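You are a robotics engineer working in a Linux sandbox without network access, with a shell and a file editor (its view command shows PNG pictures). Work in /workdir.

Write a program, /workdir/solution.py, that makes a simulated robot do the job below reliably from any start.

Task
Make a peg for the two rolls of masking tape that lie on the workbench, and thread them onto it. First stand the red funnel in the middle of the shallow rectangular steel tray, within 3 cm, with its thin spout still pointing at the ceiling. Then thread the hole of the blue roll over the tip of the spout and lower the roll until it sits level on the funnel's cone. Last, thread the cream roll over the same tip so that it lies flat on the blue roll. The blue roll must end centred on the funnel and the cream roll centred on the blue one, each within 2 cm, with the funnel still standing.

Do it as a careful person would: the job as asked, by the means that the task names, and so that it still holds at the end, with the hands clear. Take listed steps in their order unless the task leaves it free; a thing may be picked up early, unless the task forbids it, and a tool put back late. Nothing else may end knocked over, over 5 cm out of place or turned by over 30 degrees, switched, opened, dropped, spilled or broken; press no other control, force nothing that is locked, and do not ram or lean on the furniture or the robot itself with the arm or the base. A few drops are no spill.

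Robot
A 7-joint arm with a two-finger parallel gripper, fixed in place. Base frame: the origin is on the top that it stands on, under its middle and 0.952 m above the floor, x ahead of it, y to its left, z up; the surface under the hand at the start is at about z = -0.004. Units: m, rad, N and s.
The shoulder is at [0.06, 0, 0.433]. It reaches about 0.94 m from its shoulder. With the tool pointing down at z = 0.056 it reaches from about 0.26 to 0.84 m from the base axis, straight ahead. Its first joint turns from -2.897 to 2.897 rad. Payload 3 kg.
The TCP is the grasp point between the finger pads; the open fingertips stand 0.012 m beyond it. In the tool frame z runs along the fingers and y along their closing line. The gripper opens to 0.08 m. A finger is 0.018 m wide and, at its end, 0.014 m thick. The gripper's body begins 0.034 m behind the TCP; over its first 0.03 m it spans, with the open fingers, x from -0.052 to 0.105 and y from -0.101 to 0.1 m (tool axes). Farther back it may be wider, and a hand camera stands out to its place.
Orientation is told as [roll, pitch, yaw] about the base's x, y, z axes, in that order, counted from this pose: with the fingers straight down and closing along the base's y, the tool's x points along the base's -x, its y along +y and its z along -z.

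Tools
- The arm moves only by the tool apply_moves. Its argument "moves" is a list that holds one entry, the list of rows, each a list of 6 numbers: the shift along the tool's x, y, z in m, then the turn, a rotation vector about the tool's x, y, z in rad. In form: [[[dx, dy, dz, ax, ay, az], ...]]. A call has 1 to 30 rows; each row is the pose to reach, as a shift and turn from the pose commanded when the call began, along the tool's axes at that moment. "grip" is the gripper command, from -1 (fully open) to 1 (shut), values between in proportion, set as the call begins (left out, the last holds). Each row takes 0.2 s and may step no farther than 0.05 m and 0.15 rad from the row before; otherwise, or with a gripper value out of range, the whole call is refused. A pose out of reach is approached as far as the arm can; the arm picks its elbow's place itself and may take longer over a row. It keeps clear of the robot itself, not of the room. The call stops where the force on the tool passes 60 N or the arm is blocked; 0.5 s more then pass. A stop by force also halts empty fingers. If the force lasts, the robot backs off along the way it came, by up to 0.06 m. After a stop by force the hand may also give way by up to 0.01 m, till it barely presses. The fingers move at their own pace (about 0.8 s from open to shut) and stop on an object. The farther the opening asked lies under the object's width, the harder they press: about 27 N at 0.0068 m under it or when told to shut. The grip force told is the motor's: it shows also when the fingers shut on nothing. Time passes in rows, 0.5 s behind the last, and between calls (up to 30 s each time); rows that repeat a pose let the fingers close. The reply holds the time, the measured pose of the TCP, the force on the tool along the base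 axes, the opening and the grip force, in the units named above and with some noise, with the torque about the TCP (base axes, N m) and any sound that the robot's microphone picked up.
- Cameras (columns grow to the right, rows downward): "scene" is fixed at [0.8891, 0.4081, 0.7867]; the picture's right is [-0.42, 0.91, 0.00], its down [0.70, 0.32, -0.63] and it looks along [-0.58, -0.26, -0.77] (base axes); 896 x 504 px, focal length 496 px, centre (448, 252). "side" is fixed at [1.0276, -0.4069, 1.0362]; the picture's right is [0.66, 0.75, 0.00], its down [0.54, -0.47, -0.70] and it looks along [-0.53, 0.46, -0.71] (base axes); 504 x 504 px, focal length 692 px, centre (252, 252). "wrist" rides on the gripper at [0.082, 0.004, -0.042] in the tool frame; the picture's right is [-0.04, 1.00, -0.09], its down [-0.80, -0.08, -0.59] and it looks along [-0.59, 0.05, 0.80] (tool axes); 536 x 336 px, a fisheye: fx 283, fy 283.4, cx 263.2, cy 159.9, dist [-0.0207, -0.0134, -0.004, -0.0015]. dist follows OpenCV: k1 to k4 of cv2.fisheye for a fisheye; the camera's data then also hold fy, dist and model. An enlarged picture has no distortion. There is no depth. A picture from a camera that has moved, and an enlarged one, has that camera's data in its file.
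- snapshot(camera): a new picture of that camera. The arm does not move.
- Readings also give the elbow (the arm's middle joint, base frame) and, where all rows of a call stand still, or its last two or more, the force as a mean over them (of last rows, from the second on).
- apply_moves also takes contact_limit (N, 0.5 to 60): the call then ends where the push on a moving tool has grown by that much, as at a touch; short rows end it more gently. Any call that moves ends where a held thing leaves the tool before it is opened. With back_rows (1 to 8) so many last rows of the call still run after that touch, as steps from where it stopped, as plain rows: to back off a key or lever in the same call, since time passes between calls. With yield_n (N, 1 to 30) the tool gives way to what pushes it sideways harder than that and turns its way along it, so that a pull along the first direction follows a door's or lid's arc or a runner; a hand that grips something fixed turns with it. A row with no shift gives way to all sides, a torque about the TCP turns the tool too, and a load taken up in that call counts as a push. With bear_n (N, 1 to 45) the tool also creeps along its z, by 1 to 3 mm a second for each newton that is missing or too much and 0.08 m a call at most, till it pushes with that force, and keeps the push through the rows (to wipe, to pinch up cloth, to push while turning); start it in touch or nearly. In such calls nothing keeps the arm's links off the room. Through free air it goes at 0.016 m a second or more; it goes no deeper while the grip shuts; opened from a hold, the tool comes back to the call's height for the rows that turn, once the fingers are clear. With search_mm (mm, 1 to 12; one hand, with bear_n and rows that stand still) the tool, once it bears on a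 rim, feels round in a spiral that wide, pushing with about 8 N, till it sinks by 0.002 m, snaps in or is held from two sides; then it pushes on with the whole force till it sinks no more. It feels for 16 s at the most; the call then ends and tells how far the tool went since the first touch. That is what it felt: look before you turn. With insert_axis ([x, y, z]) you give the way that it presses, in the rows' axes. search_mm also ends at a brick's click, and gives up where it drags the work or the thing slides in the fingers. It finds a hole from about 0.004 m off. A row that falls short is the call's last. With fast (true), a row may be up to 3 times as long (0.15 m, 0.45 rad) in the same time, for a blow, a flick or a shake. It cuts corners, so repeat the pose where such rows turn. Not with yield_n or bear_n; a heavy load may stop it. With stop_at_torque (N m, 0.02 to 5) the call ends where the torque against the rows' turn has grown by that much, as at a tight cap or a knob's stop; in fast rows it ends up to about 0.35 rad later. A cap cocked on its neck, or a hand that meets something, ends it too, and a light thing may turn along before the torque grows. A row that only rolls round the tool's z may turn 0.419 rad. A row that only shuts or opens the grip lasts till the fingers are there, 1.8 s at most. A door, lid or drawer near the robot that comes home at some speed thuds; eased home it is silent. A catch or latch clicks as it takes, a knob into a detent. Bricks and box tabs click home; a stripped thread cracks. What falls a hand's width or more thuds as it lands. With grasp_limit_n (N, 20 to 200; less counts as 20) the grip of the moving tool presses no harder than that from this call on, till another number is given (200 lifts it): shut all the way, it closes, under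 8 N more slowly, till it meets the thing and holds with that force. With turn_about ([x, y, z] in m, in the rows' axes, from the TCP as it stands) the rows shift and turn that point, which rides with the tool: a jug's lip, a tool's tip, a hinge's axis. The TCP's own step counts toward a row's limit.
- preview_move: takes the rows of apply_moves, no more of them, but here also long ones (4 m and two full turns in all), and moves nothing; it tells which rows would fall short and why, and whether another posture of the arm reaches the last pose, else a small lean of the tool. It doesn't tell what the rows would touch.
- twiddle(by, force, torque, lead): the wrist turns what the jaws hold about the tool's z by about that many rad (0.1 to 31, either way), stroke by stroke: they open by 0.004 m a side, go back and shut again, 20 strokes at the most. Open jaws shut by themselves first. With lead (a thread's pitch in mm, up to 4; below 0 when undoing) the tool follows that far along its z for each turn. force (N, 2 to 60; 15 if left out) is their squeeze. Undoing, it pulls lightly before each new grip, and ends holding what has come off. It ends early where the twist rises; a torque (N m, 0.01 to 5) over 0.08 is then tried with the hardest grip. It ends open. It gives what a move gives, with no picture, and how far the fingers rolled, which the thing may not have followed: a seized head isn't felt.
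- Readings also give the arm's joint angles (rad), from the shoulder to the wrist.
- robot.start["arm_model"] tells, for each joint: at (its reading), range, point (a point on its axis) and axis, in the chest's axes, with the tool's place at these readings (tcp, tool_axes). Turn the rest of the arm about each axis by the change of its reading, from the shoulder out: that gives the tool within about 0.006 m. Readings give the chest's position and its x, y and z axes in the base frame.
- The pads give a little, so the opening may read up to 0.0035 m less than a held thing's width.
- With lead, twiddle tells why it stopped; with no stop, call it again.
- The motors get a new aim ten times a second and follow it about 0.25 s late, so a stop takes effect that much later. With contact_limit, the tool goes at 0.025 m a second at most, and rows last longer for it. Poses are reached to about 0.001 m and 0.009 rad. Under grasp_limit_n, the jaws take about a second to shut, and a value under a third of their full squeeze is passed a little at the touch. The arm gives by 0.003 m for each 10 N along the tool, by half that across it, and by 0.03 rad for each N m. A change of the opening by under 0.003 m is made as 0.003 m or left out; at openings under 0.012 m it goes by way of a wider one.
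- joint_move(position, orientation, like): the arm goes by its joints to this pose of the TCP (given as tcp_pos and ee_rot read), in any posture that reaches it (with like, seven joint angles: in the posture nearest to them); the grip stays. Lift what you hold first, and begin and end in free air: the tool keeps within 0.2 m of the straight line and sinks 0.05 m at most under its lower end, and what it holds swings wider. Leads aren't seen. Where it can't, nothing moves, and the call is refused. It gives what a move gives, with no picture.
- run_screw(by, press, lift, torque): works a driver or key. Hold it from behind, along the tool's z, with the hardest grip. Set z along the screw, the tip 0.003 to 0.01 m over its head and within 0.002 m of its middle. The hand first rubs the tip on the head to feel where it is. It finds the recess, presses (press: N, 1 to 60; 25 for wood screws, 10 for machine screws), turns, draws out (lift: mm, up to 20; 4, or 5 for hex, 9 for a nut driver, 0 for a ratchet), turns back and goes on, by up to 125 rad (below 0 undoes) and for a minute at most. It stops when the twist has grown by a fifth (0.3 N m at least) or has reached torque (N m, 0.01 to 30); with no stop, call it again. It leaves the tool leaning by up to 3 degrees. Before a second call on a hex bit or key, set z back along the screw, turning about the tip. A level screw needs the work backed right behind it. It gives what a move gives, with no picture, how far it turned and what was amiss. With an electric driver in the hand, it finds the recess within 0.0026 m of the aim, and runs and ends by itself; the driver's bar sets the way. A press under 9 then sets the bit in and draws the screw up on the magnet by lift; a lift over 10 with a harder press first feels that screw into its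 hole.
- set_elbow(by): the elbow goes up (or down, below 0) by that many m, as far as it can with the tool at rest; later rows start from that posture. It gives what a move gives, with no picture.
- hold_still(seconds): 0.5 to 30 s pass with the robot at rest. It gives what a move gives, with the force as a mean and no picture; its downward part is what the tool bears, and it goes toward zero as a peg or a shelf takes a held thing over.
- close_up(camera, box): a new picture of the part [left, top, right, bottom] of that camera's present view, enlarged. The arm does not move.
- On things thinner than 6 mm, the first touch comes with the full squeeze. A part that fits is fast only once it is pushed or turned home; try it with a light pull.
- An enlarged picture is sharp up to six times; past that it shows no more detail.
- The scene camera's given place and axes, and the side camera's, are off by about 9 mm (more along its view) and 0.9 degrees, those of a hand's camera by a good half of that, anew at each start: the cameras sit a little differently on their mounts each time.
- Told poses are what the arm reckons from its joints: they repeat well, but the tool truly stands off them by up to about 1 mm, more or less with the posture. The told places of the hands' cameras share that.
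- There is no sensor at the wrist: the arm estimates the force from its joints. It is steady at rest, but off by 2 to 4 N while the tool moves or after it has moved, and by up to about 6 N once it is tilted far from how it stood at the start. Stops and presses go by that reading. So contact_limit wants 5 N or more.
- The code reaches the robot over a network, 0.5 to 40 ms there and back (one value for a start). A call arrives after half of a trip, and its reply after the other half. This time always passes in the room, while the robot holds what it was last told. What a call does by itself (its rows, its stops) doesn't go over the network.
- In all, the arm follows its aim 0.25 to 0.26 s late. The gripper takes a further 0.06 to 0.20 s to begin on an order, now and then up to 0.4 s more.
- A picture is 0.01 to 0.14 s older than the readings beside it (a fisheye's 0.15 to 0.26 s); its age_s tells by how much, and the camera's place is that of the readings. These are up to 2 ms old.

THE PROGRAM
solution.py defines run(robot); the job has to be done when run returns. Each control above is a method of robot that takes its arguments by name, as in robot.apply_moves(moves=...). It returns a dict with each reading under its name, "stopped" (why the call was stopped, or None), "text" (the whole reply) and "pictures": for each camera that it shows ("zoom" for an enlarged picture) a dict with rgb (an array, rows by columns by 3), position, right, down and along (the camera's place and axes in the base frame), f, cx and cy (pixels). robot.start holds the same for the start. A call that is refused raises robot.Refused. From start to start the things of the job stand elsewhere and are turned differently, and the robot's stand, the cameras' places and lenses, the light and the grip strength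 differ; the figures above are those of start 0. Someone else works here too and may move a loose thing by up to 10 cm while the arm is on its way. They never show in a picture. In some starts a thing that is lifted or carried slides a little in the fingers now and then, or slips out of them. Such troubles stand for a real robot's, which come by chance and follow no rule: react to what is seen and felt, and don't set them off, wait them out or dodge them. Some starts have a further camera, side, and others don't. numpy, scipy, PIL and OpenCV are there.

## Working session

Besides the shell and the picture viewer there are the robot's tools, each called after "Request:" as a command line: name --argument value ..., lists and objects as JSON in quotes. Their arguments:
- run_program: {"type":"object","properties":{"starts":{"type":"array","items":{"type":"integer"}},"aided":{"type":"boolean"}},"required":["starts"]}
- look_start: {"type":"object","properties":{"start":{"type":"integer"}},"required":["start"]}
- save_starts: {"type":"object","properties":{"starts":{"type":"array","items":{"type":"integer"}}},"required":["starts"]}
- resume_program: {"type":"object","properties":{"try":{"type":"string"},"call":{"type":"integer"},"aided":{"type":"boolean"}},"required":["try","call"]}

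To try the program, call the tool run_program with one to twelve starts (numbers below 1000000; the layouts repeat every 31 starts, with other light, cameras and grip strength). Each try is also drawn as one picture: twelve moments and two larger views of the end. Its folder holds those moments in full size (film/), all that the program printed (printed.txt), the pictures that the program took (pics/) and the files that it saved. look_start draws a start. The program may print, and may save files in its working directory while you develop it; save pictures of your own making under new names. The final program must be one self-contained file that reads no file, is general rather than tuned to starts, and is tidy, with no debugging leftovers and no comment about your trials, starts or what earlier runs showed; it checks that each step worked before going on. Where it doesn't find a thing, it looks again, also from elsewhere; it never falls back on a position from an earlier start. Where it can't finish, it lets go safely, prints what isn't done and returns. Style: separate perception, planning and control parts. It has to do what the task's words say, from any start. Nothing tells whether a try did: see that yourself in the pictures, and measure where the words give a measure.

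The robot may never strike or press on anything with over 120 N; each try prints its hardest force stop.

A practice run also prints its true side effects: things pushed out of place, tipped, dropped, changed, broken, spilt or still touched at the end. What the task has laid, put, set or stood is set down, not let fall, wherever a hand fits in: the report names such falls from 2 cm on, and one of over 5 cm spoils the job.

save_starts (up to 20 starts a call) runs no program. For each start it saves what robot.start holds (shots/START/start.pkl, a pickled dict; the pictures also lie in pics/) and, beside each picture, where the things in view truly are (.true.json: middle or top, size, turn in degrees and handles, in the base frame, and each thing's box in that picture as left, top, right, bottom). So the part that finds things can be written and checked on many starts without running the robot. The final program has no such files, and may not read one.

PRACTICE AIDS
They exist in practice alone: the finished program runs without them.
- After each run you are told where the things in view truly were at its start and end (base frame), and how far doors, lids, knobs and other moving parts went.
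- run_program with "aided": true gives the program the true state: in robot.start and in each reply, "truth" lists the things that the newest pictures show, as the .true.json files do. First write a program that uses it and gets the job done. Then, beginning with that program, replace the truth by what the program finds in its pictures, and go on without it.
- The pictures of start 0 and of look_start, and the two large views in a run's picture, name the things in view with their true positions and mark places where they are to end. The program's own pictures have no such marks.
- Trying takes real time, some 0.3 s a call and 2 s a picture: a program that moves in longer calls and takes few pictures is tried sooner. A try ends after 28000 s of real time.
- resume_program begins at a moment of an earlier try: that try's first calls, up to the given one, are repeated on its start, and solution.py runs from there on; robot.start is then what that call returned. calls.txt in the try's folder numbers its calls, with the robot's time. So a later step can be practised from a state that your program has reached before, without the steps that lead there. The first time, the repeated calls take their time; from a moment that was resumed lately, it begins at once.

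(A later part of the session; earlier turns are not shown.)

```bash
cd /workdir && cat dev/src/30_plan.py
```

```text
# ======================================================================================
# Planning: grips
# ======================================================================================

# A roll is held by its wall with the hand leaning sideways this far, so that the spout passes
# in front of the palm while the back of the hand still clears the bench.
ROLL_LEAN = np.radians(50)
HEADINGS = np.radians(np.arange(0, 360, 15))
GRIP_PLAY = 0.016       # by how much the fingers are wider than a thing as they come down to it


def wall_grips(roll, lean, cant=0.0, outward=-0.001, depth=0.003):
    """Tool poses, in the roll's frame, with one finger in the hole and one outside.

    With a cant, the fingers point toward the roll's middle, which lengthens the arm's reach.
    """
    grips = []
    for heading, side in itertools.product(HEADINGS, (-1, 1)):
        axes = tool_axes(heading, lean)
        radial = side * axes[:, 1]
        wall = ((roll.radius + roll.hole) / 2 + outward) * radial + (roll.height - depth) * UP
        grips.append(pose_of(wall - 0.004 * np.sin(lean) * level(heading),
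                             turn(cant * np.cross(UP, radial)) @ axes))
    return grips


def spout_grips(funnel, lean, depth=1.0, short=0.0):
    """Tool poses, in the funnel's frame, on the spout and clear of its tip and of the cone."""
    depth = min(depth, 0.034 / np.cos(lean) - 0.008, 0.424 * funnel.height - 0.02)
    return [pose_of((funnel.height - depth) * UP - short * level(heading), tool_axes(heading, lean))
            for heading in HEADINGS]


def placing_grips(thing):
    """The grips by which a thing can be put in its place."""
    if isinstance(thing, Roll):
        return np.array(wall_grips(thing, ROLL_LEAN))
    return np.vstack([spout_grips(thing, lean) for lean in np.radians([20, 32, 45])])


def fetching_grips(thing):
    """All grips that will do to bring a thing out of an awkward place or attitude."""
    if isinstance(thing, Roll):
        more = (wall_grips(thing, 0.0) + wall_grips(thing, ROLL_LEAN / 2)
                + wall_grips(thing, 0.0, cant=np.radians(28), outward=0.005, depth=-0.002))
    else:
        more = (spout_grips(thing, np.radians(47), depth=0.012, short=0.005)
                + spout_grips(thing, np.radians(-62)) * int(thing.tilt > 1))
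    return np.vstack([placing_grips(thing), more])


def closed_grip(thing, grip):
    """A grip once the pads have turned and drawn the thing square between them."""
    closing = unit(grip[:3, 1] * (1, 1, 0))
    aside = grip[:3, 3] @ closing
    wall = (thing.radius + thing.hole) / 2 - 0.001 if isinstance(thing, Roll) else 0.0
    swing = unit(np.cross(grip[:3, 1], closing)) * abs(np.arcsin(grip[2, 1]))
    return shifted(turned(grip, swing, grip[:3, 3]), (np.sign(aside) * wall - aside) * closing)


def approach_direction(thing):
    return thing.axis if thing.tilt < 1 else UP


# ======================================================================================
# Planning: goals
# ======================================================================================

STEPS = ("funnel", "blue", "cream")
BASES = {"funnel": "tray", "blue": "funnel", "cream": "blue"}
ROLL_DIP = np.radians(12)
LIFT = 0.055
SAG = 0.015             # room under a carried thing, should it slide down in the fingers


def level_goals(place):
    return np.array([pose_of(place, turn(heading * UP)) for heading in HEADINGS])


def goals_of(name, things):
    """The poses, all at one place, in which a thing may end."""
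    base = things[BASES[name]]
    if name == "funnel":        # its tab must point along the tray, or it would rest on the rim
        return np.array([pose_of(base.position + base.FLOOR * UP, turn((base.heading + off) * UP))
                         for off in np.radians([0, -12, 12, 180, 168, 192])])
    rise = base.seat(things[name].hole) if name == "blue" else base.height
    return level_goals(base.position + rise * UP)


def is_in_place(name, things):
    thing, place = things[name], goals_of(name, things)[0, :3, 3]
    return (off_centre(thing, things[BASES[name]]) < (0.024 if name == "funnel" else 0.013)
            and abs(thing.position[2] - place[2]) < 0.008 and thing.tilt < np.radians(6.5))


def dipped(tool, place, hole):
    """A tool pose that holds a roll level at a place on the cone, with the held side raised.

    The finger in the hole would meet the cone before the roll does. So the far side of the hole
    goes to its seat first, and the held side follows when the fingers open.
    """
    toward = unit((tool[:3, 3] - place) * (1, 1, 0))
    return turned(tool, ROLL_DIP * np.cross(toward, UP), place - hole * toward)


def in_the_way(name, world):
    """The rolls that lie on a thing or in its place, the highest first."""
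    thing, place = world.things[name], goals_of(name, world.things)[0, :3, 3]

    def overlaps(roll, middle):
        gaps = np.linalg.norm((placed(roll.pose, roll.face()) - middle)[:, :2], axis=1)
        return gaps.min() < thing.radius + 0.004

    rolls = [other for other in world.others(name) if other.name in STEPS[STEPS.index(name):]
             and (overlaps(other, place) or overlaps(other, thing.position)
                  and other.position[2] > thing.position[2] + 0.003)]
    return [roll.name for roll in sorted(rolls, key=lambda roll: -roll.position[2])]


def is_threaded(thing, funnel):
    middle = funnel.local(thing.position + thing.height / 2 * thing.axis)
    return (isinstance(thing, Roll) and np.hypot(*middle[:2]) < thing.hole
            and 0 < middle[2] < funnel.height)


def headroom(thing, funnel):
    """How far a thing must rise from where it rests before it may go sideways."""
    if is_threaded(thing, funnel):
        return funnel.position[2] + funnel.height + 0.03 - thing.position[2]
    return LIFT


def lift_shifts(thing, funnel):
    """The shifts by which a thing is taken up; from under the robot's plate it comes out first."""
    nearest = np.clip(thing.position, PLATE[0] - PLATE[1], PLATE[0] + PLATE[1])
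    away = (thing.position - nearest) * (1, 1, 0)
    out = unit(away) * max(thing.radius + 0.025 - np.linalg.norm(away), 0)
    return [0.03 * UP, 0.03 * UP + out, headroom(thing, funnel) * UP + out]


def free_places(name, world):
    """Bare places on the bench where a thing can be put aside, the best first."""
    thing, tray = world.things[name], world.things["tray"]
    # Whatever lies between the robot's foot and places where things stood is on the bench.
    corners = [world.bench * UP, *world.first_places.values()]
    places = np.mean(list(itertools.combinations_with_replacement(corners, 8)), axis=1)
    disc = np.vstack([share * (thing.radius + 0.02) * SPOKES[::4] for share in (0.5, 1.0)])
    points = places[:, None] + disc + 0.015 * UP
    room = np.min([other.distance(points) for other in world.others(name)]
                  + [world.clutter.distance(points), stand_distance(points + 0.07 * UP),
                     box_distance(tray.local(points), 0.0, tray.size)], axis=(0, 2))
    cost = (risk(room, 0.07, 0.005) + 6 * np.abs(np.hypot(*(places - SHOULDER).T[:2]) - 0.5)
            + np.linalg.norm(places - thing.position, axis=1))
    while cost.min() < PROHIBITIVE:
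        place = places[cost.argmin()]
        cost += (np.linalg.norm(places - place, axis=1) < 0.1) * PROHIBITIVE
        yield place


# ======================================================================================
# Planning: ways for the arm
# ======================================================================================

PROHIBITIVE = 100.0
TRAVEL_HEIGHT = 0.39


@dataclass
class Carry:
    """Tool poses from the grip to where the thing hangs over its goal."""
    cost: float
    grip: np.ndarray
    joints: np.ndarray
    path: np.ndarray
    end: np.ndarray


def risk(clearance, comfort, least):
    """A cost that grows as a clearance shrinks, and is prohibitive under the least."""
    return (3 * (np.maximum(comfort - clearance, 0) / (comfort - least)) ** 2
            + (clearance < least) * PROHIBITIVE)


def way_cost(costs):
    """The cost of ways from the costs of their steps."""
    worst = costs.max(axis=-1)
    return 0.5 * worst + 2 * costs.mean(axis=-1) + (worst > PROHIBITIVE / 2) * PROHIBITIVE


def box_edge_points(middle, half, spacing=0.008):
    corners = middle + half * np.array(list(itertools.product((-1, 1), repeat=3)))
    return np.vstack([np.linspace(a, b, 2 + int(np.linalg.norm(b - a) / spacing))
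                      for a, b in itertools.combinations(corners, 2) if (a != b).sum() == 1])


class Planner:
    HEIGHTS = (0.0, 0.03, 0.12, 0.2, 0.28)                  # of a track, over the least
    BENDS = (0.0, 0.1, -0.1, 0.2, -0.2, 0.32, -0.32, 0.45, -0.45)
    SHARES = np.r_[np.zeros(4), np.linspace(0, 1, 20), np.ones(3)]      # of the way, at each step

    def __init__(self, world, limits, camera):
        """Camera is the hand camera's pose in the tool frame."""
        self.world, self.limits, self.camera = world, limits, camera
        self.failed_grips = []
        housing = camera[:3, 3] - 0.02 * camera[:3, 2]
        self.hand_balls = np.array(
            [(0, y, z, 0.021) for y in np.linspace(-0.083, 0.083, 6) for z in (-0.053, -0.092)]
            + [(0, y, -0.008, 0.02) for y in (-0.033, 0.033)]
            + [(-0.039, 0, -0.066, 0.024), (*housing, 0.026), (0.05, 0, -0.086, 0.014),
               (0, 0.085, -0.115, 0.02), (-0.05, -0.05, -0.132, 0.028), (0, 0, -0.14, 0.05),
               (0, 0, -0.19, 0.05), (0, 0, -0.22, 0.055)])
        self.fittings = np.array([[(-0.041, 0, -0.066), (0.011, 0.016, 0.02)],
                                  [housing, (0.018, 0.018, 0.018)]])

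    # ---- costs ----

    def postures(self, poses):
        """Postures that reach tool poses, as (index of the pose, joints, cost)."""
        seeds = np.array([(-0.8 * swivel, 0.4, swivel, 2.0, 0, 0.9, roll)
                          for swivel in (0, -0.6, 0.6) for roll in (-2.7, -0.8, 1.1)])
        index = np.repeat(np.arange(len(poses)), len(seeds))
        joints = np.tile(seeds, (len(poses), 1))
        joints[:, 0] += heading_of(poses[index, :3, 3] - 0.2 * poses[index, :3, 2] - SHOULDER)
        joints, miss = reach_for(np.clip(joints, *self.limits.T), poses[index], self.limits, 40)
        cost = self._posture_cost(joints, miss) + 0.2 * np.abs(joints[:, 2] * joints[:, 1])
        _, distinct = np.unique(np.c_[index, np.round(joints / 0.4)], axis=0, return_index=True)
        keep = distinct[cost[distinct] < PROHIBITIVE]
        return index[keep], joints[keep], cost[keep]

    def _posture_cost(self, joints, miss):
        """Nearness to the joints' ends, to full stretch, to the stand and to the clutter."""
        spare = np.minimum(joints - self.limits[:, 0], self.limits[:, 1] - joints).min(axis=-1)
        cost = (risk(spare, 0.3, 0.03) + risk(joints[..., 3], 0.95, 0.49)
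                + np.maximum(np.abs(joints[..., 4]) - 1.5, 0) + (miss > 0.002) * PROHIBITIVE)
        return cost + self._room_cost(*self._arm_balls(arm_frames(joints)))

    def _arm_balls(self, frames):
        wrist = placed(frames[..., 4, :, :], np.array(
            [(0, 0, 0), (0, 0.07, 0), (0, -0.07, 0), (0, 0.06, -0.1), (0, -0.06, -0.1),
             (0, 0, -0.2), (0, 0, -0.29), (0.08, 0, -0.38)]))
        hand = placed(frames[..., 7, :, :], self.hand_balls[:, :3])
        return np.concatenate([hand, wrist], axis=-2), np.r_[self.hand_balls[:, 3], [0.055] * 8]

    def _room_cost(self, middles, radii):
        cost = risk((stand_distance(middles) - radii).min(axis=-1), 0.04, 0.006)
        if self.world.clutter is not None:
            cost += risk((self.world.clutter.distance(middles) - radii).min(axis=-1), 0.06, 0.004)
        return cost

    def _touch_cost(self, poses, name, opening, shifts):
        """Nearness of the hand to the bench and to the other things as it comes down to poses."""
        poses, back = np.unique(np.round(poses, 5) + 0.0, axis=0, return_inverse=True)
        rises = shifts[:, None, None]
        boxes = np.vstack([hand_boxes(opening), self.fittings])
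        points = placed(poses, np.vstack([box_edge_points(*box) for box in boxes])) + rises
        gaps = np.min([thing.distance(points) + 0.004 * isinstance(thing, Funnel)   # it gives way
                       for thing in self.world.others(name)], axis=0)
        balls = placed(poses, self.hand_balls[:, :3]) + rises
        cost = (risk(gaps.min(axis=(0, 2)), 0.012, 0.001)
                + risk(points[0, ..., 2].min(axis=-1) - self.world.bench, 0.005, 0.0)
                + self._room_cost(balls, self.hand_balls[:, 3]).max(axis=0))
        return cost[back.ravel()]

    def _trace(self, joints, paths):
        """The postures along paths of tool poses, and the cost of each of them."""
        trail, misses = [], []
        for step in range(paths.shape[1]):
            joints, miss = reach_for(joints, paths[:, step], self.limits, 3)
            trail.append(joints)
            misses.append(miss)
        trail = np.stack(trail, axis=1)
        return trail, self._posture_cost(trail, np.stack(misses, axis=1))

    # ---- looking and leaving ----

    def lookout(self, target, aside, height):
        """A high tool pose and posture from which the hand's camera sees a place."""
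        outward = unit((target - SHOULDER) * (1, 1, 0))
        for swing, farthest in ((0.8, 0.58), (0.5, 0.54), (0.2, 0.48)):
            radius = np.clip((target - SHOULDER) @ outward, 0.85 - farthest, farthest)
            eye = (SHOULDER * (1, 1, 0) + radius * outward - aside * np.cross(UP, outward)
                   + height * UP)
            along = unit(target - eye)
            right = unit(np.cross(level(heading_of(outward) + np.sign(aside) * swing), along))
            axes = np.column_stack([right, np.cross(along, right), along]) @ turn((-0.1, 0, 0))
            pose = pose_of(eye, axes) @ np.linalg.inv(self.camera)
            _, joints, cost = self.postures(pose[None])
            if len(cost) and cost.min() < 2:
                return pose, joints[cost.argmin()]
        return None

    def way_up(self, pose, joints, straight):
        """Tool poses from a pose up to the travelling height, and the posture there."""
        outward = unit((pose[:3, 3] - SHOULDER) * (1, 1, 0))
        rise = max(TRAVEL_HEIGHT - pose[2, 3], 0.0)
        knee = shifted(pose, min(straight, rise) * UP)
        asides = np.array([0.0, 0.07, -0.07, 0.14, -0.14, 0.21, -0.21])
        paths = np.array([[between(pose, knee, share) for share in np.linspace(0.25, 1, 4)]
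                          + [between(knee, shifted(pose, rise * UP + aside * outward), share)
                             for share in np.linspace(0.1, 1, 10)] for aside in asides])
        trail, cost = self._trace(np.tile(joints, (len(paths), 1)), paths)
        best = np.argmin(cost.mean(axis=1) + cost[:, -1] + np.abs(asides))
        return [knee, paths[best, -1]], trail[best, -1]

    # ---- taking and carrying ----

    def best_grips(self, thing, grips):
        """Those of the grips that the arm can take, with postures and costs, the best first."""
        poses = thing.pose @ grips
        lowest = 0.025 if is_threaded(thing, self.world.things["funnel"]) else 0.0
        shifts = np.outer((lowest, 0.03, 0.06), approach_direction(thing))
        touch = self._touch_cost(poses, thing.name, thing.grip_width + GRIP_PLAY,
                                 np.vstack([shifts, shifts[-1] + np.outer((0.04, 0.08), UP)]))
        for pose in self.failed_grips:
            touch += [3.0 * np.less(pose_gap(pose, other), (0.04, 0.4)).all() for other in poses]
        touch += 40 * grips[:, :2, 3] @ -thing.pose[2, :2] + 2 * np.sin(thing.tilt)     # high side
        usable = np.flatnonzero(touch < PROHIBITIVE)
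        index, joints, cost = self.postures(poses[usable])
        cost += touch[usable[index]]
        order = np.argsort(cost)[:100]
        return grips[usable[index[order]]], joints[order], cost[order]

    def transfer(self, thing, grips, goals):
        """The best way to take a resting thing by one of the grips to one of the goals."""
        grips, joints, cost = self.best_grips(thing, grips)
        return self._best_carry(thing, grips, joints, cost, goals) if len(grips) else None

    def carry_on(self, thing, tool, joints, goals):
        """The best way to one of the goals for a thing that has been lifted."""
        grip = np.linalg.inv(thing.pose) @ tool
        return self._best_carry(thing, grip[None], joints[None], np.zeros(1), goals, lifted=True)

    def _best_carry(self, thing, grips, joints, start_cost, goals, lifted=False):
        """Try grips, goals and tracks in the order of their costs apart, till none can win."""
        funnel = self.world.things["funnel"]
        start = thing.position + (0 if lifted else lift_shifts(thing, funnel)[-1])
        hover = headroom(thing.at(goals[0]), funnel)
        tracks, track_cost = self._tracks(thing, start, goals[0, :3, 3] + hover * UP)
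        ends = goals[None] @ grips[:, None]
        wrists = ends[..., :3, 3] - LINKS[-1, 2] * ends[..., :3, 2]
        end_cost = risk(0.8 - np.linalg.norm(wrists - SHOULDER, axis=-1), 0.08, 0.0)
        end_cost += self._touch_cost(ends.reshape(-1, 4, 4), thing.name, thing.grip_width,
                                     np.outer((0.025, 0.06, hover), UP)).reshape(end_cost.shape)
        twists = wrap(heading_of(goals[:, :3, 0]) - heading_of(levelled(thing, start)[:3, 0]))
        twists = np.stack([twists, twists - 2 * np.pi * np.sign(twists)], axis=-1)
        bounds = ((start_cost[:, None] + end_cost)[:, :, None, None]
                  + 0.1 * twists[:, :, None] ** 2 + track_cost)
        order = np.argsort(bounds, axis=None)
        ranks = np.arange(6000)
        ranks = ranks + ranks ** 3 // 3_000_000         # ever sparser among the poorer ones
        best = None
        for batch in np.array_split(order[ranks[ranks < len(order)]], 40):
            if bounds.flat[batch[0]] > (best.cost - 0.3 if best else PROHIBITIVE):
                break
            grip, goal, twist, track = np.unravel_index(batch, bounds.shape)
            paths = self._routes(thing, tracks[track], twists[goal, twist]) @ grips[grip, None]
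            cost = bounds.flat[batch] + self._arm_cost(thing, paths, joints[grip], hover)
            k = cost.argmin()
            if cost[k] < (best.cost if best else PROHIBITIVE):
                best = Carry(cost[k], grips[grip[k]], joints[grip[k]], paths[k],
                             ends[grip[k], goal[k]])
        return best

    def _tracks(self, thing, start, end):
        """Ways for a thing (up to a height, along a bent line, and down) and their costs."""
        heights, bends = np.array(list(itertools.product(self.HEIGHTS, self.BENDS))).T
        vias = (start + end) / 2 + bends[:, None] * unit(np.cross(UP, end - start))
        s = self.SHARES[:, None]
        tracks = (1 - s) ** 2 * start + 2 * s * (1 - s) * vias[:, None] + s ** 2 * end
        cruise = self.world.bench + LIFT + heights[:, None]
        for place in (start, end):
            beyond = np.linalg.norm((tracks - place)[..., :2], axis=-1) - 0.1
            cruise = np.maximum(cruise, place[2] - 2 * np.maximum(beyond, 0))
        cruise = np.maximum(cruise, start[2] * (thing.tilt > 0.3))
        steps = np.arange(len(s))
        risen, sunk = np.minimum(steps / 4, 1), np.maximum(1 - steps[::-1] / 3, 0)
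        tracks[..., 2] = (start[2] + risen * (cruise - start[2])) * (1 - sunk) + sunk * end[2]
        outline = np.vstack([thing.radius * SPOKES[::4] + z * UP for z in (-SAG, 0.026)])
        points = tracks[:, :, None] + outline
        points[..., 2] -= thing.radius * np.sin(thing.tilt) * (1 - s)
        tab = (Funnel.TAB - 1) * thing.radius * isinstance(thing, Funnel)
        cost = self._room_cost(points, tab) + self._passing_cost(thing, points, 0.0)
        return tracks, way_cost(cost) + 10 * heights + 2.5 * np.abs(bends)

    def _routes(self, thing, tracks, twists):
        """Poses of a thing that is set upright and twisted as it goes along tracks."""
        s = self.SHARES[:, None]
        swing = turn_between(thing.pose[:3, :3], levelled(thing, thing.position)[:3, :3])
        routes = np.tile(np.eye(4), tracks.shape[:2] + (1, 1))
        routes[..., :3, 3] = tracks
        routes[..., :3, :3] = (turn(twists[:, None, None] * s * UP)
                               @ turn(np.minimum(1.4 * s, 1) * swing) @ thing.pose[:3, :3])
        return routes

    def _passing_cost(self, thing, middles, radii):
        """Nearness of moving balls to the bench and to the things other than the carried one."""
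        gaps = np.min([other.distance(middles) for other in self.world.others(thing.name)]
                      + [middles[..., 2] - self.world.bench], axis=0)
        return risk((gaps - radii).min(axis=-1), 0.02, 0.003) / 2

    def _arm_cost(self, thing, paths, joints, hover):
        descent = np.repeat(paths[:, -1:], 3, axis=1)
        descent[:, :, 2, 3] -= hover * np.array([0.35, 0.7, 1.0])
        trail, cost = self._trace(joints, np.hstack([paths, descent]))
        cost[:, :paths.shape[1]] += self._passing_cost(
            thing, placed(paths, self.hand_balls[:, :3]), self.hand_balls[:, 3])
        leap = np.abs(np.diff(trail, axis=1)).max(axis=(1, 2))
        return way_cost(cost) + 5 * np.maximum(leap - 0.3, 0)
```

```bash
cd /workdir && cat dev/src/50_job.py; cat dev/dbg.py; cat dev/t_plan.py; cat dev/ld.py dev/ed.py dev/lg.sh dev/viz.py
```

```text
# ======================================================================================
# Control: looking about
# ======================================================================================

class Scout:
    """Takes the hand's camera round and keeps the world up to date."""

    STEEP = ((0.1, 0.48), (-0.1, 0.55))         # lookouts: how far aside and how high the camera is
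    SLANTING = ((0.24, 0.45), (-0.24, 0.45))

    def __init__(self, arm, world, planner):
        self.arm, self.world, self.planner = arm, world, planner

    def rise(self):
        if self.arm.pose[2, 3] < TRAVEL_HEIGHT - 0.04:
            self.arm.follow(self.planner.way_up(self.arm.pose, self.arm.joints, 0.12)[0])

    def survey(self):
        """Find the things, and map what else stands about."""
        stations = []
        for places in (self._sightings(NAMES, 1), self._all_round()):
            stations += [station for place in places
                         for station in self._look_at(place, self.STEEP, parallax=True)]
            if self.world.calibrate(stations):
                return
        raise Setback("the things are not to be seen")

    def inspect(self, place):
        """Look at a place, and update all things that were near it."""
        views = [station[0] for station in self._look_at(place, self.SLANTING)]
        for name in ("cream", "blue", "funnel", "tray"):
            thing = self.world.things.get(name)
            if thing and np.linalg.norm((thing.position - place)[:2]) < 0.2:
                self.world.find_anyhow(name, views)

    def search(self, name):
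        """Look for a thing where it was, where the room's cameras suggest, and all round."""
        last = [self.world.things[name].position] if name in self.world.things else []
        for place in itertools.chain(last, self._sightings([name], 3), self._all_round()):
            stations = self._look_at(place, self.STEEP, parallax=not last)
            found = self.world.find_anyhow(name, [station[0] for station in stations])
            for station in stations if not last else ():
                self.world.map_clutter(station)
            if found:
                return

    def _sightings(self, names, count):
        self.rise()
        plan_views = [PlanView(view, self.world.bench) for view in self.arm.room_views()]
        for name in names:
            for guess in spot_in_all(name, plan_views, 0.09)[:count]:
                yield guess.position

    def _all_round(self):
        headings = sorted(np.arange(-3, 4) * 0.65, key=lambda turn: abs(turn - self.arm.joints[0]))
        for heading, radius in itertools.product(headings, (0.35, 0.72)):
            yield SHOULDER * (1, 1, 0) + radius * level(heading)

    def _look_at(self, place, lookouts, parallax=False):
        """Views of a place from the lookouts, each as a list of views a little apart."""
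        self.rise()
        if self.arm.opening < FULL_OPENING - 0.005:
            self.arm.set_opening(FULL_OPENING)
        stations = []
        lookouts = [self.planner.lookout(place * (1, 1, 0), *lookout) for lookout in lookouts]
        for pose, joints in sorted(filter(None, lookouts),
                                   key=lambda lookout: np.abs(lookout[1] - self.arm.joints).max()):
            try:
                self.arm.jump(pose, joints)
                station = [self.arm.hand_view(self.world.mount)]
                for direction in station[0].axes.T[:2] if parallax else ():
                    self.arm.follow([shifted(pose, 0.035 * direction)])
                    station.append(self.arm.hand_view(self.world.mount))
                stations.append(station)
            except Setback as setback:
                print(f"a lookout was left out: {setback}")
        return stations


# ======================================================================================
# Control: handling
# ======================================================================================

class Handler:
    """Picks things up, carries them and sets them down, with a look at every stage."""

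    def __init__(self, arm, world, planner, scout):
        self.arm, self.world, self.planner, self.scout = arm, world, planner, scout
        self.held, self.grip, self.taken_at = None, None, None
        self.fallen = set()     # things that left the fingers before they were set down

    def put_in_place(self, name):
        thing, things = self.world.things[name], self.world.things
        if name == "blue" and is_threaded(thing, things["funnel"]):
            return self._reseat(thing)
        plan = self.planner.transfer(thing, placing_grips(thing), goals_of(name, things))
        if plan is None:
            return self.put_aside(name)
        self._pick_up(thing, plan.grip, plan.joints, lift_shifts(thing, things["funnel"]))
        for _ in range(3):
            self._carry(goals_of(name, things))
            target = self._aim()
            if np.linalg.norm((target - self.arm.pose)[:2, 3]) < 0.02:
                return self._set_down(target)
        raise Setback("it cannot be brought over its place")

    def put_aside(self, name):
        """Stand a thing on a bare place of the bench."""
        thing = self.world.things[name]
        for place in itertools.islice(free_places(name, self.world), 4):
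            plan = self.planner.transfer(thing, fetching_grips(thing), level_goals(place))
            if plan is not None:
                shifts = lift_shifts(thing, self.world.things["funnel"])
                self._pick_up(thing, plan.grip, plan.joints, shifts)
                self._carry(level_goals(place))
                target = levelled(self._look_at_load()[0], place) @ self.grip
                return self._land(target)
        raise Setback("there is no clear way to take it")

    def let_go(self):
        """After a setback, put back what is in the fingers, by the way that it came."""
        if self.held is None:
            return
        way_back = [pose for pose in self.arm.trail[::-1] if pose[2, 3] > self.taken_at[2, 3] + 0.025]
        try:
            self._check_hold()
            self.arm.follow([self.arm.pose] + way_back, speed=0.1)
            landing = shifted(self.taken_at, -0.002 * UP)
        except Setback:
            landing = shifted(self.arm.pose, (self.taken_at - self.arm.pose)[2, 3] * UP)
        if self._holds():
            self.planner.failed_grips.append(self.taken_at)
            self.arm.feel_toward(landing, speed=0.015, near=0.02)
        else:
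            self.fallen.add(self.held)
        self._release()

    def _reseat(self, roll):
        """Lift a roll that hangs on the cone a little, and lower it properly."""
        grips, joints, _ = self.planner.best_grips(
            roll, np.array(wall_grips(roll, ROLL_LEAN, outward=0.005)))
        if not len(grips):
            raise Setback("there is no clear way to take it")
        self._pick_up(roll, grips[0], joints[0], [0.012 * UP], shortfall=0.014)
        self._land(self._aim())

    def _pick_up(self, thing, grip, joints, shifts, shortfall=0.005):
        pose, direction = thing.pose @ grip, approach_direction(thing)
        self.planner.failed_grips.append(pose)
        way, joints = self.planner.way_up(shifted(pose, 0.055 * direction), joints, 0.07)
        self.scout.rise()
        self.arm.jump(way[-1], joints)
        self.arm.follow(way[:1])
        seen = self._look_again(thing)
        self.arm.set_opening(thing.grip_width + GRIP_PLAY)
        self.arm.follow([shifted(pose, seen.position - thing.position + 0.055 * direction)], 0.08)
        seen = self._look_again(thing)
        target = shifted(pose, seen.position - thing.position)
        if self.arm.feel_toward(target, speed=0.025, near=0.002) > shortfall:
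            self.arm.follow([shifted(self.arm.pose, 0.03 * direction)], speed=0.05)
            raise Setback("the fingers did not get down to it")
        self.planner.failed_grips.pop()
        self.held, self.taken_at, self.arm.trail = thing.name, self.arm.pose, []
        self.grip = closed_grip(thing, np.linalg.inv(seen.pose) @ self.taken_at)
        self.arm.set_opening(0.0)
        self._check_hold()
        self.arm.follow([shifted(self.taken_at, shift) for shift in shifts], speed=0.06)

    def _look_again(self, thing):
        seen = self.world.follow_resting(thing.name, [self.arm.hand_view(self.world.mount)])
        if seen is None or np.linalg.norm(seen.position - thing.position) > 0.015:
            raise Setback("it is no longer where it was")
        return seen

    def _holds(self):
        return abs(self.arm.opening - self.world.things[self.held].grip_width) < 0.009

    def _check_hold(self):
        if not self._holds():
            raise Setback("it is not in the fingers")

    def _look_at_load(self):
        """See how the held thing sits in the fingers now."""
        self._check_hold()
        view = self.arm.hand_view(self.world.mount)
        thing = self.world.follow_held(self.held, self.grip, view)
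        if thing is None:
            raise Setback("it cannot be made out in the fingers")
        self.grip = np.linalg.inv(thing.pose) @ view.tool
        return thing, view

    def _carry(self, goals):
        thing, view = self._look_at_load()
        plan = self.planner.carry_on(thing, view.tool, self.arm.joints, goals)
        if plan is None or not self.arm.can_follow([*plan.path, plan.end]):
            raise Setback("there is no clear way to carry it")
        self.arm.follow(plan.path, speed=0.12)

    def _aim(self):
        """Look at the load and at what lies under it. Gives the tool's pose for setting it down."""
        thing, view = self._look_at_load()
        if not self.world.confirm(BASES[thing.name], [view]):
            raise Setback(f"the {BASES[thing.name]} is not where it was")
        place = goals_of(thing.name, self.world.things)[0, :3, 3]
        target = levelled(thing, place) @ self.grip
        return dipped(target, place, thing.hole) if thing.name == "blue" else target

    def _set_down(self, target):
        height = self.arm.pose[2, 3] - target[2, 3]
        self.arm.follow([shifted(target, max(height, 0.035) * UP)], speed=0.06)
        if self.arm.feel_toward(shifted(target, 0.035 * UP), speed=0.025, near=0.004) > 0.004:
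            raise Setback("it met something on its way down")
        self._land(self._aim())

    def _land(self, target):
        """Set the load down at a tool pose that lies just under the present one."""
        if np.linalg.norm((target - self.arm.pose)[:2, 3]) > 0.025:
            raise Setback("it is not over its place")
        self.arm.follow([shifted(target, 0.01 * UP)], speed=0.03)
        if self.arm.feel_toward(shifted(target, -0.002 * UP), speed=0.005, near=0.008) > 0.009:
            raise Setback("it does not go down to its place")
        self._check_hold()
        self.fallen.discard(self.held)
        self._release()

    def _release(self):
        thing = self.world.things[self.held]
        self.world.things[self.held] = thing.at(self.arm.pose @ np.linalg.inv(self.grip))
        if isinstance(thing, Funnel):
            self.arm.set_opening(thing.grip_width + 0.03)
        else:       # the finger in the hole keeps its place
            outward = np.sign(self.grip[:3, 3] @ self.grip[:3, 1])
            self.arm.set_opening(thing.grip_width + 0.009, 0.005 * outward)
        self.held = None
        self.arm.follow([shifted(self.arm.pose, 0.03 * UP)], speed=0.04)


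# ======================================================================================
# The job
# ======================================================================================

class Job:
    MOST_TURNS = 14
    WORDS = {"funnel": "standing the funnel in the middle of the tray",
             "blue": "seating the blue roll on the funnel",
             "cream": "laying the cream roll on the blue one"}

    def __init__(self, robot):
        self.arm, self.world = Arm(robot), World()
        camera = np.linalg.inv(self.arm.pose) @ View(robot.start["pictures"]["wrist"]).told
        self.planner = Planner(self.world, np.array(robot.start["arm_model"]["range"]), camera)
        self.scout = Scout(self.arm, self.world, self.planner)
        self.handler = Handler(self.arm, self.world, self.planner, self.scout)

    def work(self):
        self.scout.survey()
        for _ in range(self.MOST_TURNS):
            for name in ("cream", "blue", "funnel", "tray"):
                if name in self.world.lost:
                    self.scout.search(name)
            undone = self.undone()
            if not undone or self.world.lost & {undone[0], BASES[undone[0]]}:
                return
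            self._take_turn(undone[0])

    def undone(self):
        """The steps from the first one on that the latest looks do not show to be done."""
        def done(name):
            return (not self.world.lost & {name, BASES[name]} and name not in self.handler.fallen
                    and is_in_place(name, self.world.things))
        return list(itertools.dropwhile(done, STEPS))

    def _take_turn(self, step):
        """Do a step or clear the way for it, then look at what has come of that."""
        name = next(iter(in_the_way(step, self.world)), step)
        try:
            if name == step:
                self.handler.put_in_place(name)
            else:
                self.handler.put_aside(name)
        except Setback as setback:
            print(f"{name}: {setback}")
            self.handler.let_go()
        thing, tray = self.world.things[name], self.world.things["tray"]
        self.scout.inspect(thing.position)
        if off_centre(thing, tray) > 0.19:
            self.scout.inspect(tray.position)


def run(robot):
    job = Job(robot)
    try:
        job.work()
    except (Setback, robot.Refused) as trouble:
        print(f"Stopped: {trouble}")
    if job.world.lost:
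        print("Not found:", ", ".join(sorted(job.world.lost)))
    undone = [job.WORDS[name] for name in job.undone()]
    print("Not done: " + "; ".join(undone) if undone else "Done: both rolls are on the funnel.")


# ---------------- DEBUG WRAPPER (dev only) ----------------
import pickle as _pk, time as _time, traceback as _tb
np.set_printoptions(precision=1,suppress=True,linewidth=200)
_run=run; _L=open('log.txt','w'); _S={'truth':None,'n':0,'views':[], 't':0}
def _log(*a): print(f"[{_S['t']:.0f}]",*a,file=_L,flush=True)
def _true(name,thing):
    T=_S['truth'] or []
    c=[t for t in T if t['name']=={'funnel':'funnel','tray':'steel drip tray'}.get(name,'masking tape')]
    if not c: return ''
    mid=thing.position+thing.height/2*thing.axis+(0.0105*thing.radius/0.06*thing.pose[:3,0] if name=='funnel' else 0)
    t=min(c,key=lambda t:np.linalg.norm(mid-t['centre']))
    return f" ERR {(mid-t['centre'])*1000} tilt {t['tilt']}"+(f" dyaw {np.degrees(wrap(thing.heading-np.radians(t['yaw']))):.0f}" if name=='funnel' else '')
def _desc(t): return 'None' if t is None else f"{t.name} {t.position*1000} tilt {np.degrees(t.tilt):.1f}"+_true(t.name,t)
def _wrap(cls,name,after):
    f=getattr(cls,name)
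    def g(self,*a,**k):
        t0=_time.time(); r=f(self,*a,**k); after(self,r,a,_time.time()-t0); return r
    setattr(cls,name,g)
_wrap(World,'_best_fit',lambda s,r,a,dt:_S.__setitem__('q',r[0]))
for _n in ('follow_resting','follow_held','find_anyhow','measure'):
    _wrap(World,_n,lambda s,r,a,dt,n=_n:_log(n,f"v{len(_S['views'])-1} q{_S['q']:.2f} {dt:.1f}s",_desc(r) if r else f'{getattr(a[0],"name",a[0])} None',r.size*1000 if r and n=='measure' else ''))
_wrap(World,'calibrate',lambda s,r,a,dt:_log('calibrate',r,len(a[0]),s.mount*1000,f'bench {s.bench*1000:.1f} {dt:.1f}s'))
def _pl(s,r,a,dt):
    _S.setdefault('plans',[]).append((dict(s.world.things),a))
    _log('plan',a[0].name,f'{dt:.1f}s',None if r is None else f"cost {r.cost:.2f} head {np.degrees(heading_of(r.path[0][:3,0])):.0f}->{np.degrees(heading_of(r.end[:3,0])):.0f} lean {np.degrees(np.arccos(-r.end[2,2])):.0f} zmax {r.path[:,2,3].max():.2f} zmid {r.path[10,2,3]:.2f} q {r.joints}")
for _n in ('transfer','carry_on'): _wrap(Planner,_n,_pl)
def _hv(s,r,a,dt):
    _S['views'].append(r); r.truth=[t for t in (_S['truth'] or []) if t['name'] in('funnel','steel drip tray','masking tape')]
    r.known={k:(type(t).__name__,dict(t.__dict__)) for k,t in _S['job'].world.things.items()}; r.held=_S['job'].handler.held; r.grip=_S['job'].handler.grip
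_wrap(Arm,'hand_view',_hv)
class _Robot:
    def __init__(s,r): s.r=r; s.start=r.start; s.Refused=r.Refused
    def __getattr__(s,n):
        def g(**k):
            r=getattr(s.r,n)(**k); _S['n']+=1; _S['t']=r.get('t',_S['t'])
            if r.get('truth') and n=='snapshot': _S['truth']=r['truth']
            snd=[l for l in r['text'].split('\n') if 'sound' in l or 'heard' in l or 'thud' in l]
            if r['stopped'] or 'grip' in k or 'contact_limit' in k or snd or 'short' in r['text']:
                _log(f"  #{_S['n']}",n,{a:round(b,2) for a,b in k.items() if a in('grip','contact_limit')},r.get('tcp_pos'),'F',r.get('wrist_force'),'w',r.get('grip_width'),r.get('grasp_force'),(r['stopped'] or '')[:70],snd,r['text'][:200] if 'short' in r['text'] else '')
            return r
        return g
_print=print
def print(*a,**k):
    if 'file' not in k: _log('SAY',*a)
    _print(*a,**k)
_wrap(Job,'__init__',lambda s,r,a,dt:_S.__setitem__('job',s))
INJECT=None
if INJECT:
    _rng=np.random.default_rng(); _carry=Handler._carry; _todo=dict(INJECT)
    def _bad_carry(s,goals):
        if s.held not in _todo: return _carry(s,goals)
        f=s.arm.follow; lo,hi=_todo.pop(s.held)
        def g(poses,speed=0.2):
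            del s.arm.follow; st=s.arm._steps(poses,0.04); dd=_rng.uniform(lo,hi)
            k=next((i for i,p in enumerate(st) if np.linalg.norm((p-st[-1])[:2,3])<=dd),len(st)-1)
            f(st[:k+1],speed); _log('INJECT',s.held,round(dd,3)); s.arm.set_opening(s.arm.opening+0.006); s.arm.set_opening(0); raise Setback('injected drop')
        s.arm.follow=g; _carry(s,goals)
    Handler._carry=_bad_carry
def run(robot):
    t0=_time.time()
    try: _run(_Robot(robot))
    except Exception: print(_tb.format_exc())
    w=_S['job'].world
    if 'truth' in robot.start:
        _S['truth']=robot.snapshot(camera='scene')['truth']
    for t in w.things.values(): _log('END',_desc(t))
    _log(f'real {_time.time()-t0:.0f}s')
    for v in _S['views']: v.rgb=v.rgb.astype(np.uint8)
    ser=lambda t:(type(t).__name__,t.__dict__)
    _pk.dump(dict(views=[v.__dict__ for v in _S['views']],things={k:ser(t) for k,t in w.things.items()},bench=w.bench,mount=w.mount,points=w.clutter and w.clutter.points,cviews=w.clutter and [_S['views'].index(v) for v in w.clutter.views],camera=_S['job'].planner.camera,limits=_S['job'].planner.limits,plans=[{k:ser(t) for k,t in p[0].items()} for p in _S.get('plans',[])]),open('dbg.pkl','wb'))
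import sys,pickle,time,json; sys.path.insert(0,'dev')
from lib import *
from t_spot import truth
np.set_printoptions(precision=2,suppress=True,linewidth=200)
def world_of(s):
    xy,T=truth(s); w=World(); w.lost=set(); f,t,b,c=T[:4]
    w.bench=b['centre'][2]-b['size'][2]/2
    sc=b['size'][0]/2/0.0584
    w.things={'funnel':Funnel('funnel',pose_of(np.r_[xy['funnel'],w.bench],turn(np.radians(f['yaw'])*UP)),sc),
      'tray':Tray('tray',pose_of(np.r_[xy['tray'],w.bench],turn((np.radians(t['yaw'])+(0 if t['size'][0]>t['size'][1] else np.pi/2))*UP)),sc),
      'blue':Roll('blue',pose_of(np.r_[xy['blue'],w.bench],np.eye(3)),sc),'cream':Roll('cream',pose_of(np.r_[xy['cream'],w.bench],np.eye(3)),sc)}
    d=pickle.load(open(f'shots/{s}/start.pkl','rb'))
    camera=np.linalg.inv(tool_pose(d))@View(d['pictures']['wrist']).told
    return w,Planner(w,np.array(d['arm_model']['range']),camera),T
if __name__=='__main__':
  for s in (map(int,sys.argv[1:]) if sys.argv[1:] else range(20)):
    w,P,T=world_of(s)
    print(s,'looks',[int(P.lookout(t.position,*l) is not None) for t in w.things.values() for l in Job.STEEP+Job.SLANTING])
    for name in Job.STEPS:
        t=w.things[name]; t0=time.time()
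        goals=goals_of(name,w.things)
        r=P.transfer(t,placing_grips(t),goals)
        if r is None: print('relay'); r=P.transfer(t,fetching_grips(t),level_goals(np.array([0.7,-0.05,w.bench])))
        print('  ',name,t.position,f'{time.time()-t0:.1f}s',None if r is None else f"cost {r.cost:.2f} head {np.degrees(heading_of(r.path[0][:3,0])):.0f}->{np.degrees(heading_of(r.end[:3,0])):.0f} lean {np.degrees(np.arccos(-r.end[2,2])):.0f} zmax {r.path[:,2,3].max():.2f} q {r.joints}")
        w.things[name]=t.at(goals[0] if r is None else r.end@np.linalg.inv(r.grip))
import sys,pickle,time,json,glob; sys.path.insert(0,'/workdir/dev')
import lib
from lib import *
np.set_printoptions(precision=3,suppress=True,linewidth=200)
def th(x):
    t=object.__new__(getattr(lib,x[0])); t.__dict__.update(x[1]); return t
def load(run):
    d=pickle.load(open(glob.glob(f'/workdir/runs/{run}*/dbg.pkl')[0] if '_' not in run else f'/workdir/runs/{run}/dbg.pkl','rb'))
    V=[]
    for x in d['views']:
        v=object.__new__(View); v.__dict__.update(x); v.rgb=v.rgb.astype(np.float32); V.append(v)
    w=World(); w.bench=d['bench']; w.mount=d['mount']; w.things={k:th(x) for k,x in d['things'].items()}
    w.clutter=Clutter(w.bench); w.lost=set()
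    if d['points'] is not None: w.clutter.points=d['points']; w.clutter.views=[V[i] for i in d['cviews']]
    return d,V,w,Planner(w,d['limits'],d['camera'])
def cmap(w,name='/tmp/map.png',things=None):
    c=w.clutter; c.distance(np.zeros((1,3))); F=c._field
    tops=(F<0.001).sum(-1); im=cv2.applyColorMap(np.clip(tops*8,0,255).astype(np.uint8),cv2.COLORMAP_JET); im[tops==0]=40
    im[(tops==0)&(np.abs(F[...,25]-0.075)<1e-6)]=90
    k=5; im=cv2.resize(im,None,fx=k,fy=k,interpolation=cv2.INTER_NEAREST)
    px=lambda p:(int((p[1]-c.corner[1])/c.CELL*k+k/2),int((p[0]-c.corner[0])/c.CELL*k+k/2))
    for p in c.points[::2]: im[px(p)[::-1]]=255
    for t in (things or w.things).values(): cv2.circle(im,px(t.position),int(t.radius/c.CELL*k),(0,255,0),1)
    cv2.rectangle(im,px(PLATE[0]-PLATE[1]),px(PLATE[0]+PLATE[1]),(255,0,255),1)
    im=im[450:,150:-150]
    if name: cv2.imwrite(name,im)
    return im
def pdesc(r): return None if r is None else f"cost {r.cost:.2f} head {np.degrees(heading_of(r.path[0][:3,0])):.0f}->{np.degrees(heading_of(r.end[:3,0])):.0f} lean {np.degrees(np.arccos(-r.end[2,2])):.0f} zmid {r.path[10,2,3]:.2f} q {r.joints.round(1)}"
def sub(p,*pairs):
    p='/workdir/dev/src/'+p if not p.startswith('/') else p; s=open(p).read()
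    for a,b in zip(pairs[::2],pairs[1::2]):
        assert s.count(a)==1,(p,a,s.count(a)); s=s.replace(a,b)
    open(p,'w').write(s)
#!/bin/bash
# lg.sh RUN [before] [after]: context round each SAY
grep -v "'grip': -" /workdir/runs/$1/log.txt | grep -B${2:-4} -A${3:-3} -m${4:-3} 'SAY [fbc]' | cut -c1-${5:-135}
from lib import *
def draw(view,things,k=2,crop=None):
    im=cv2.resize(view.rgb.astype(np.uint8)[...,::-1],None,fx=k,fy=k,interpolation=cv2.INTER_CUBIC)
    for t in things:
        rows,keep=open_edges(t,view,things)
        for u in view.project(placed(t.pose,rows[keep,0]))[0]:
            cv2.circle(im,tuple(np.round(((u+0.5)*k-0.5)*16).astype(int)),16,(0,255,0),-1,cv2.LINE_AA,4)
    if crop is not None:
        c=view.project(np.array([crop[0]]))[0][0]*k; im=cv2.getRectSubPix(im,(crop[1],crop[1]),tuple(np.round(c)+0.5))
    return im
```

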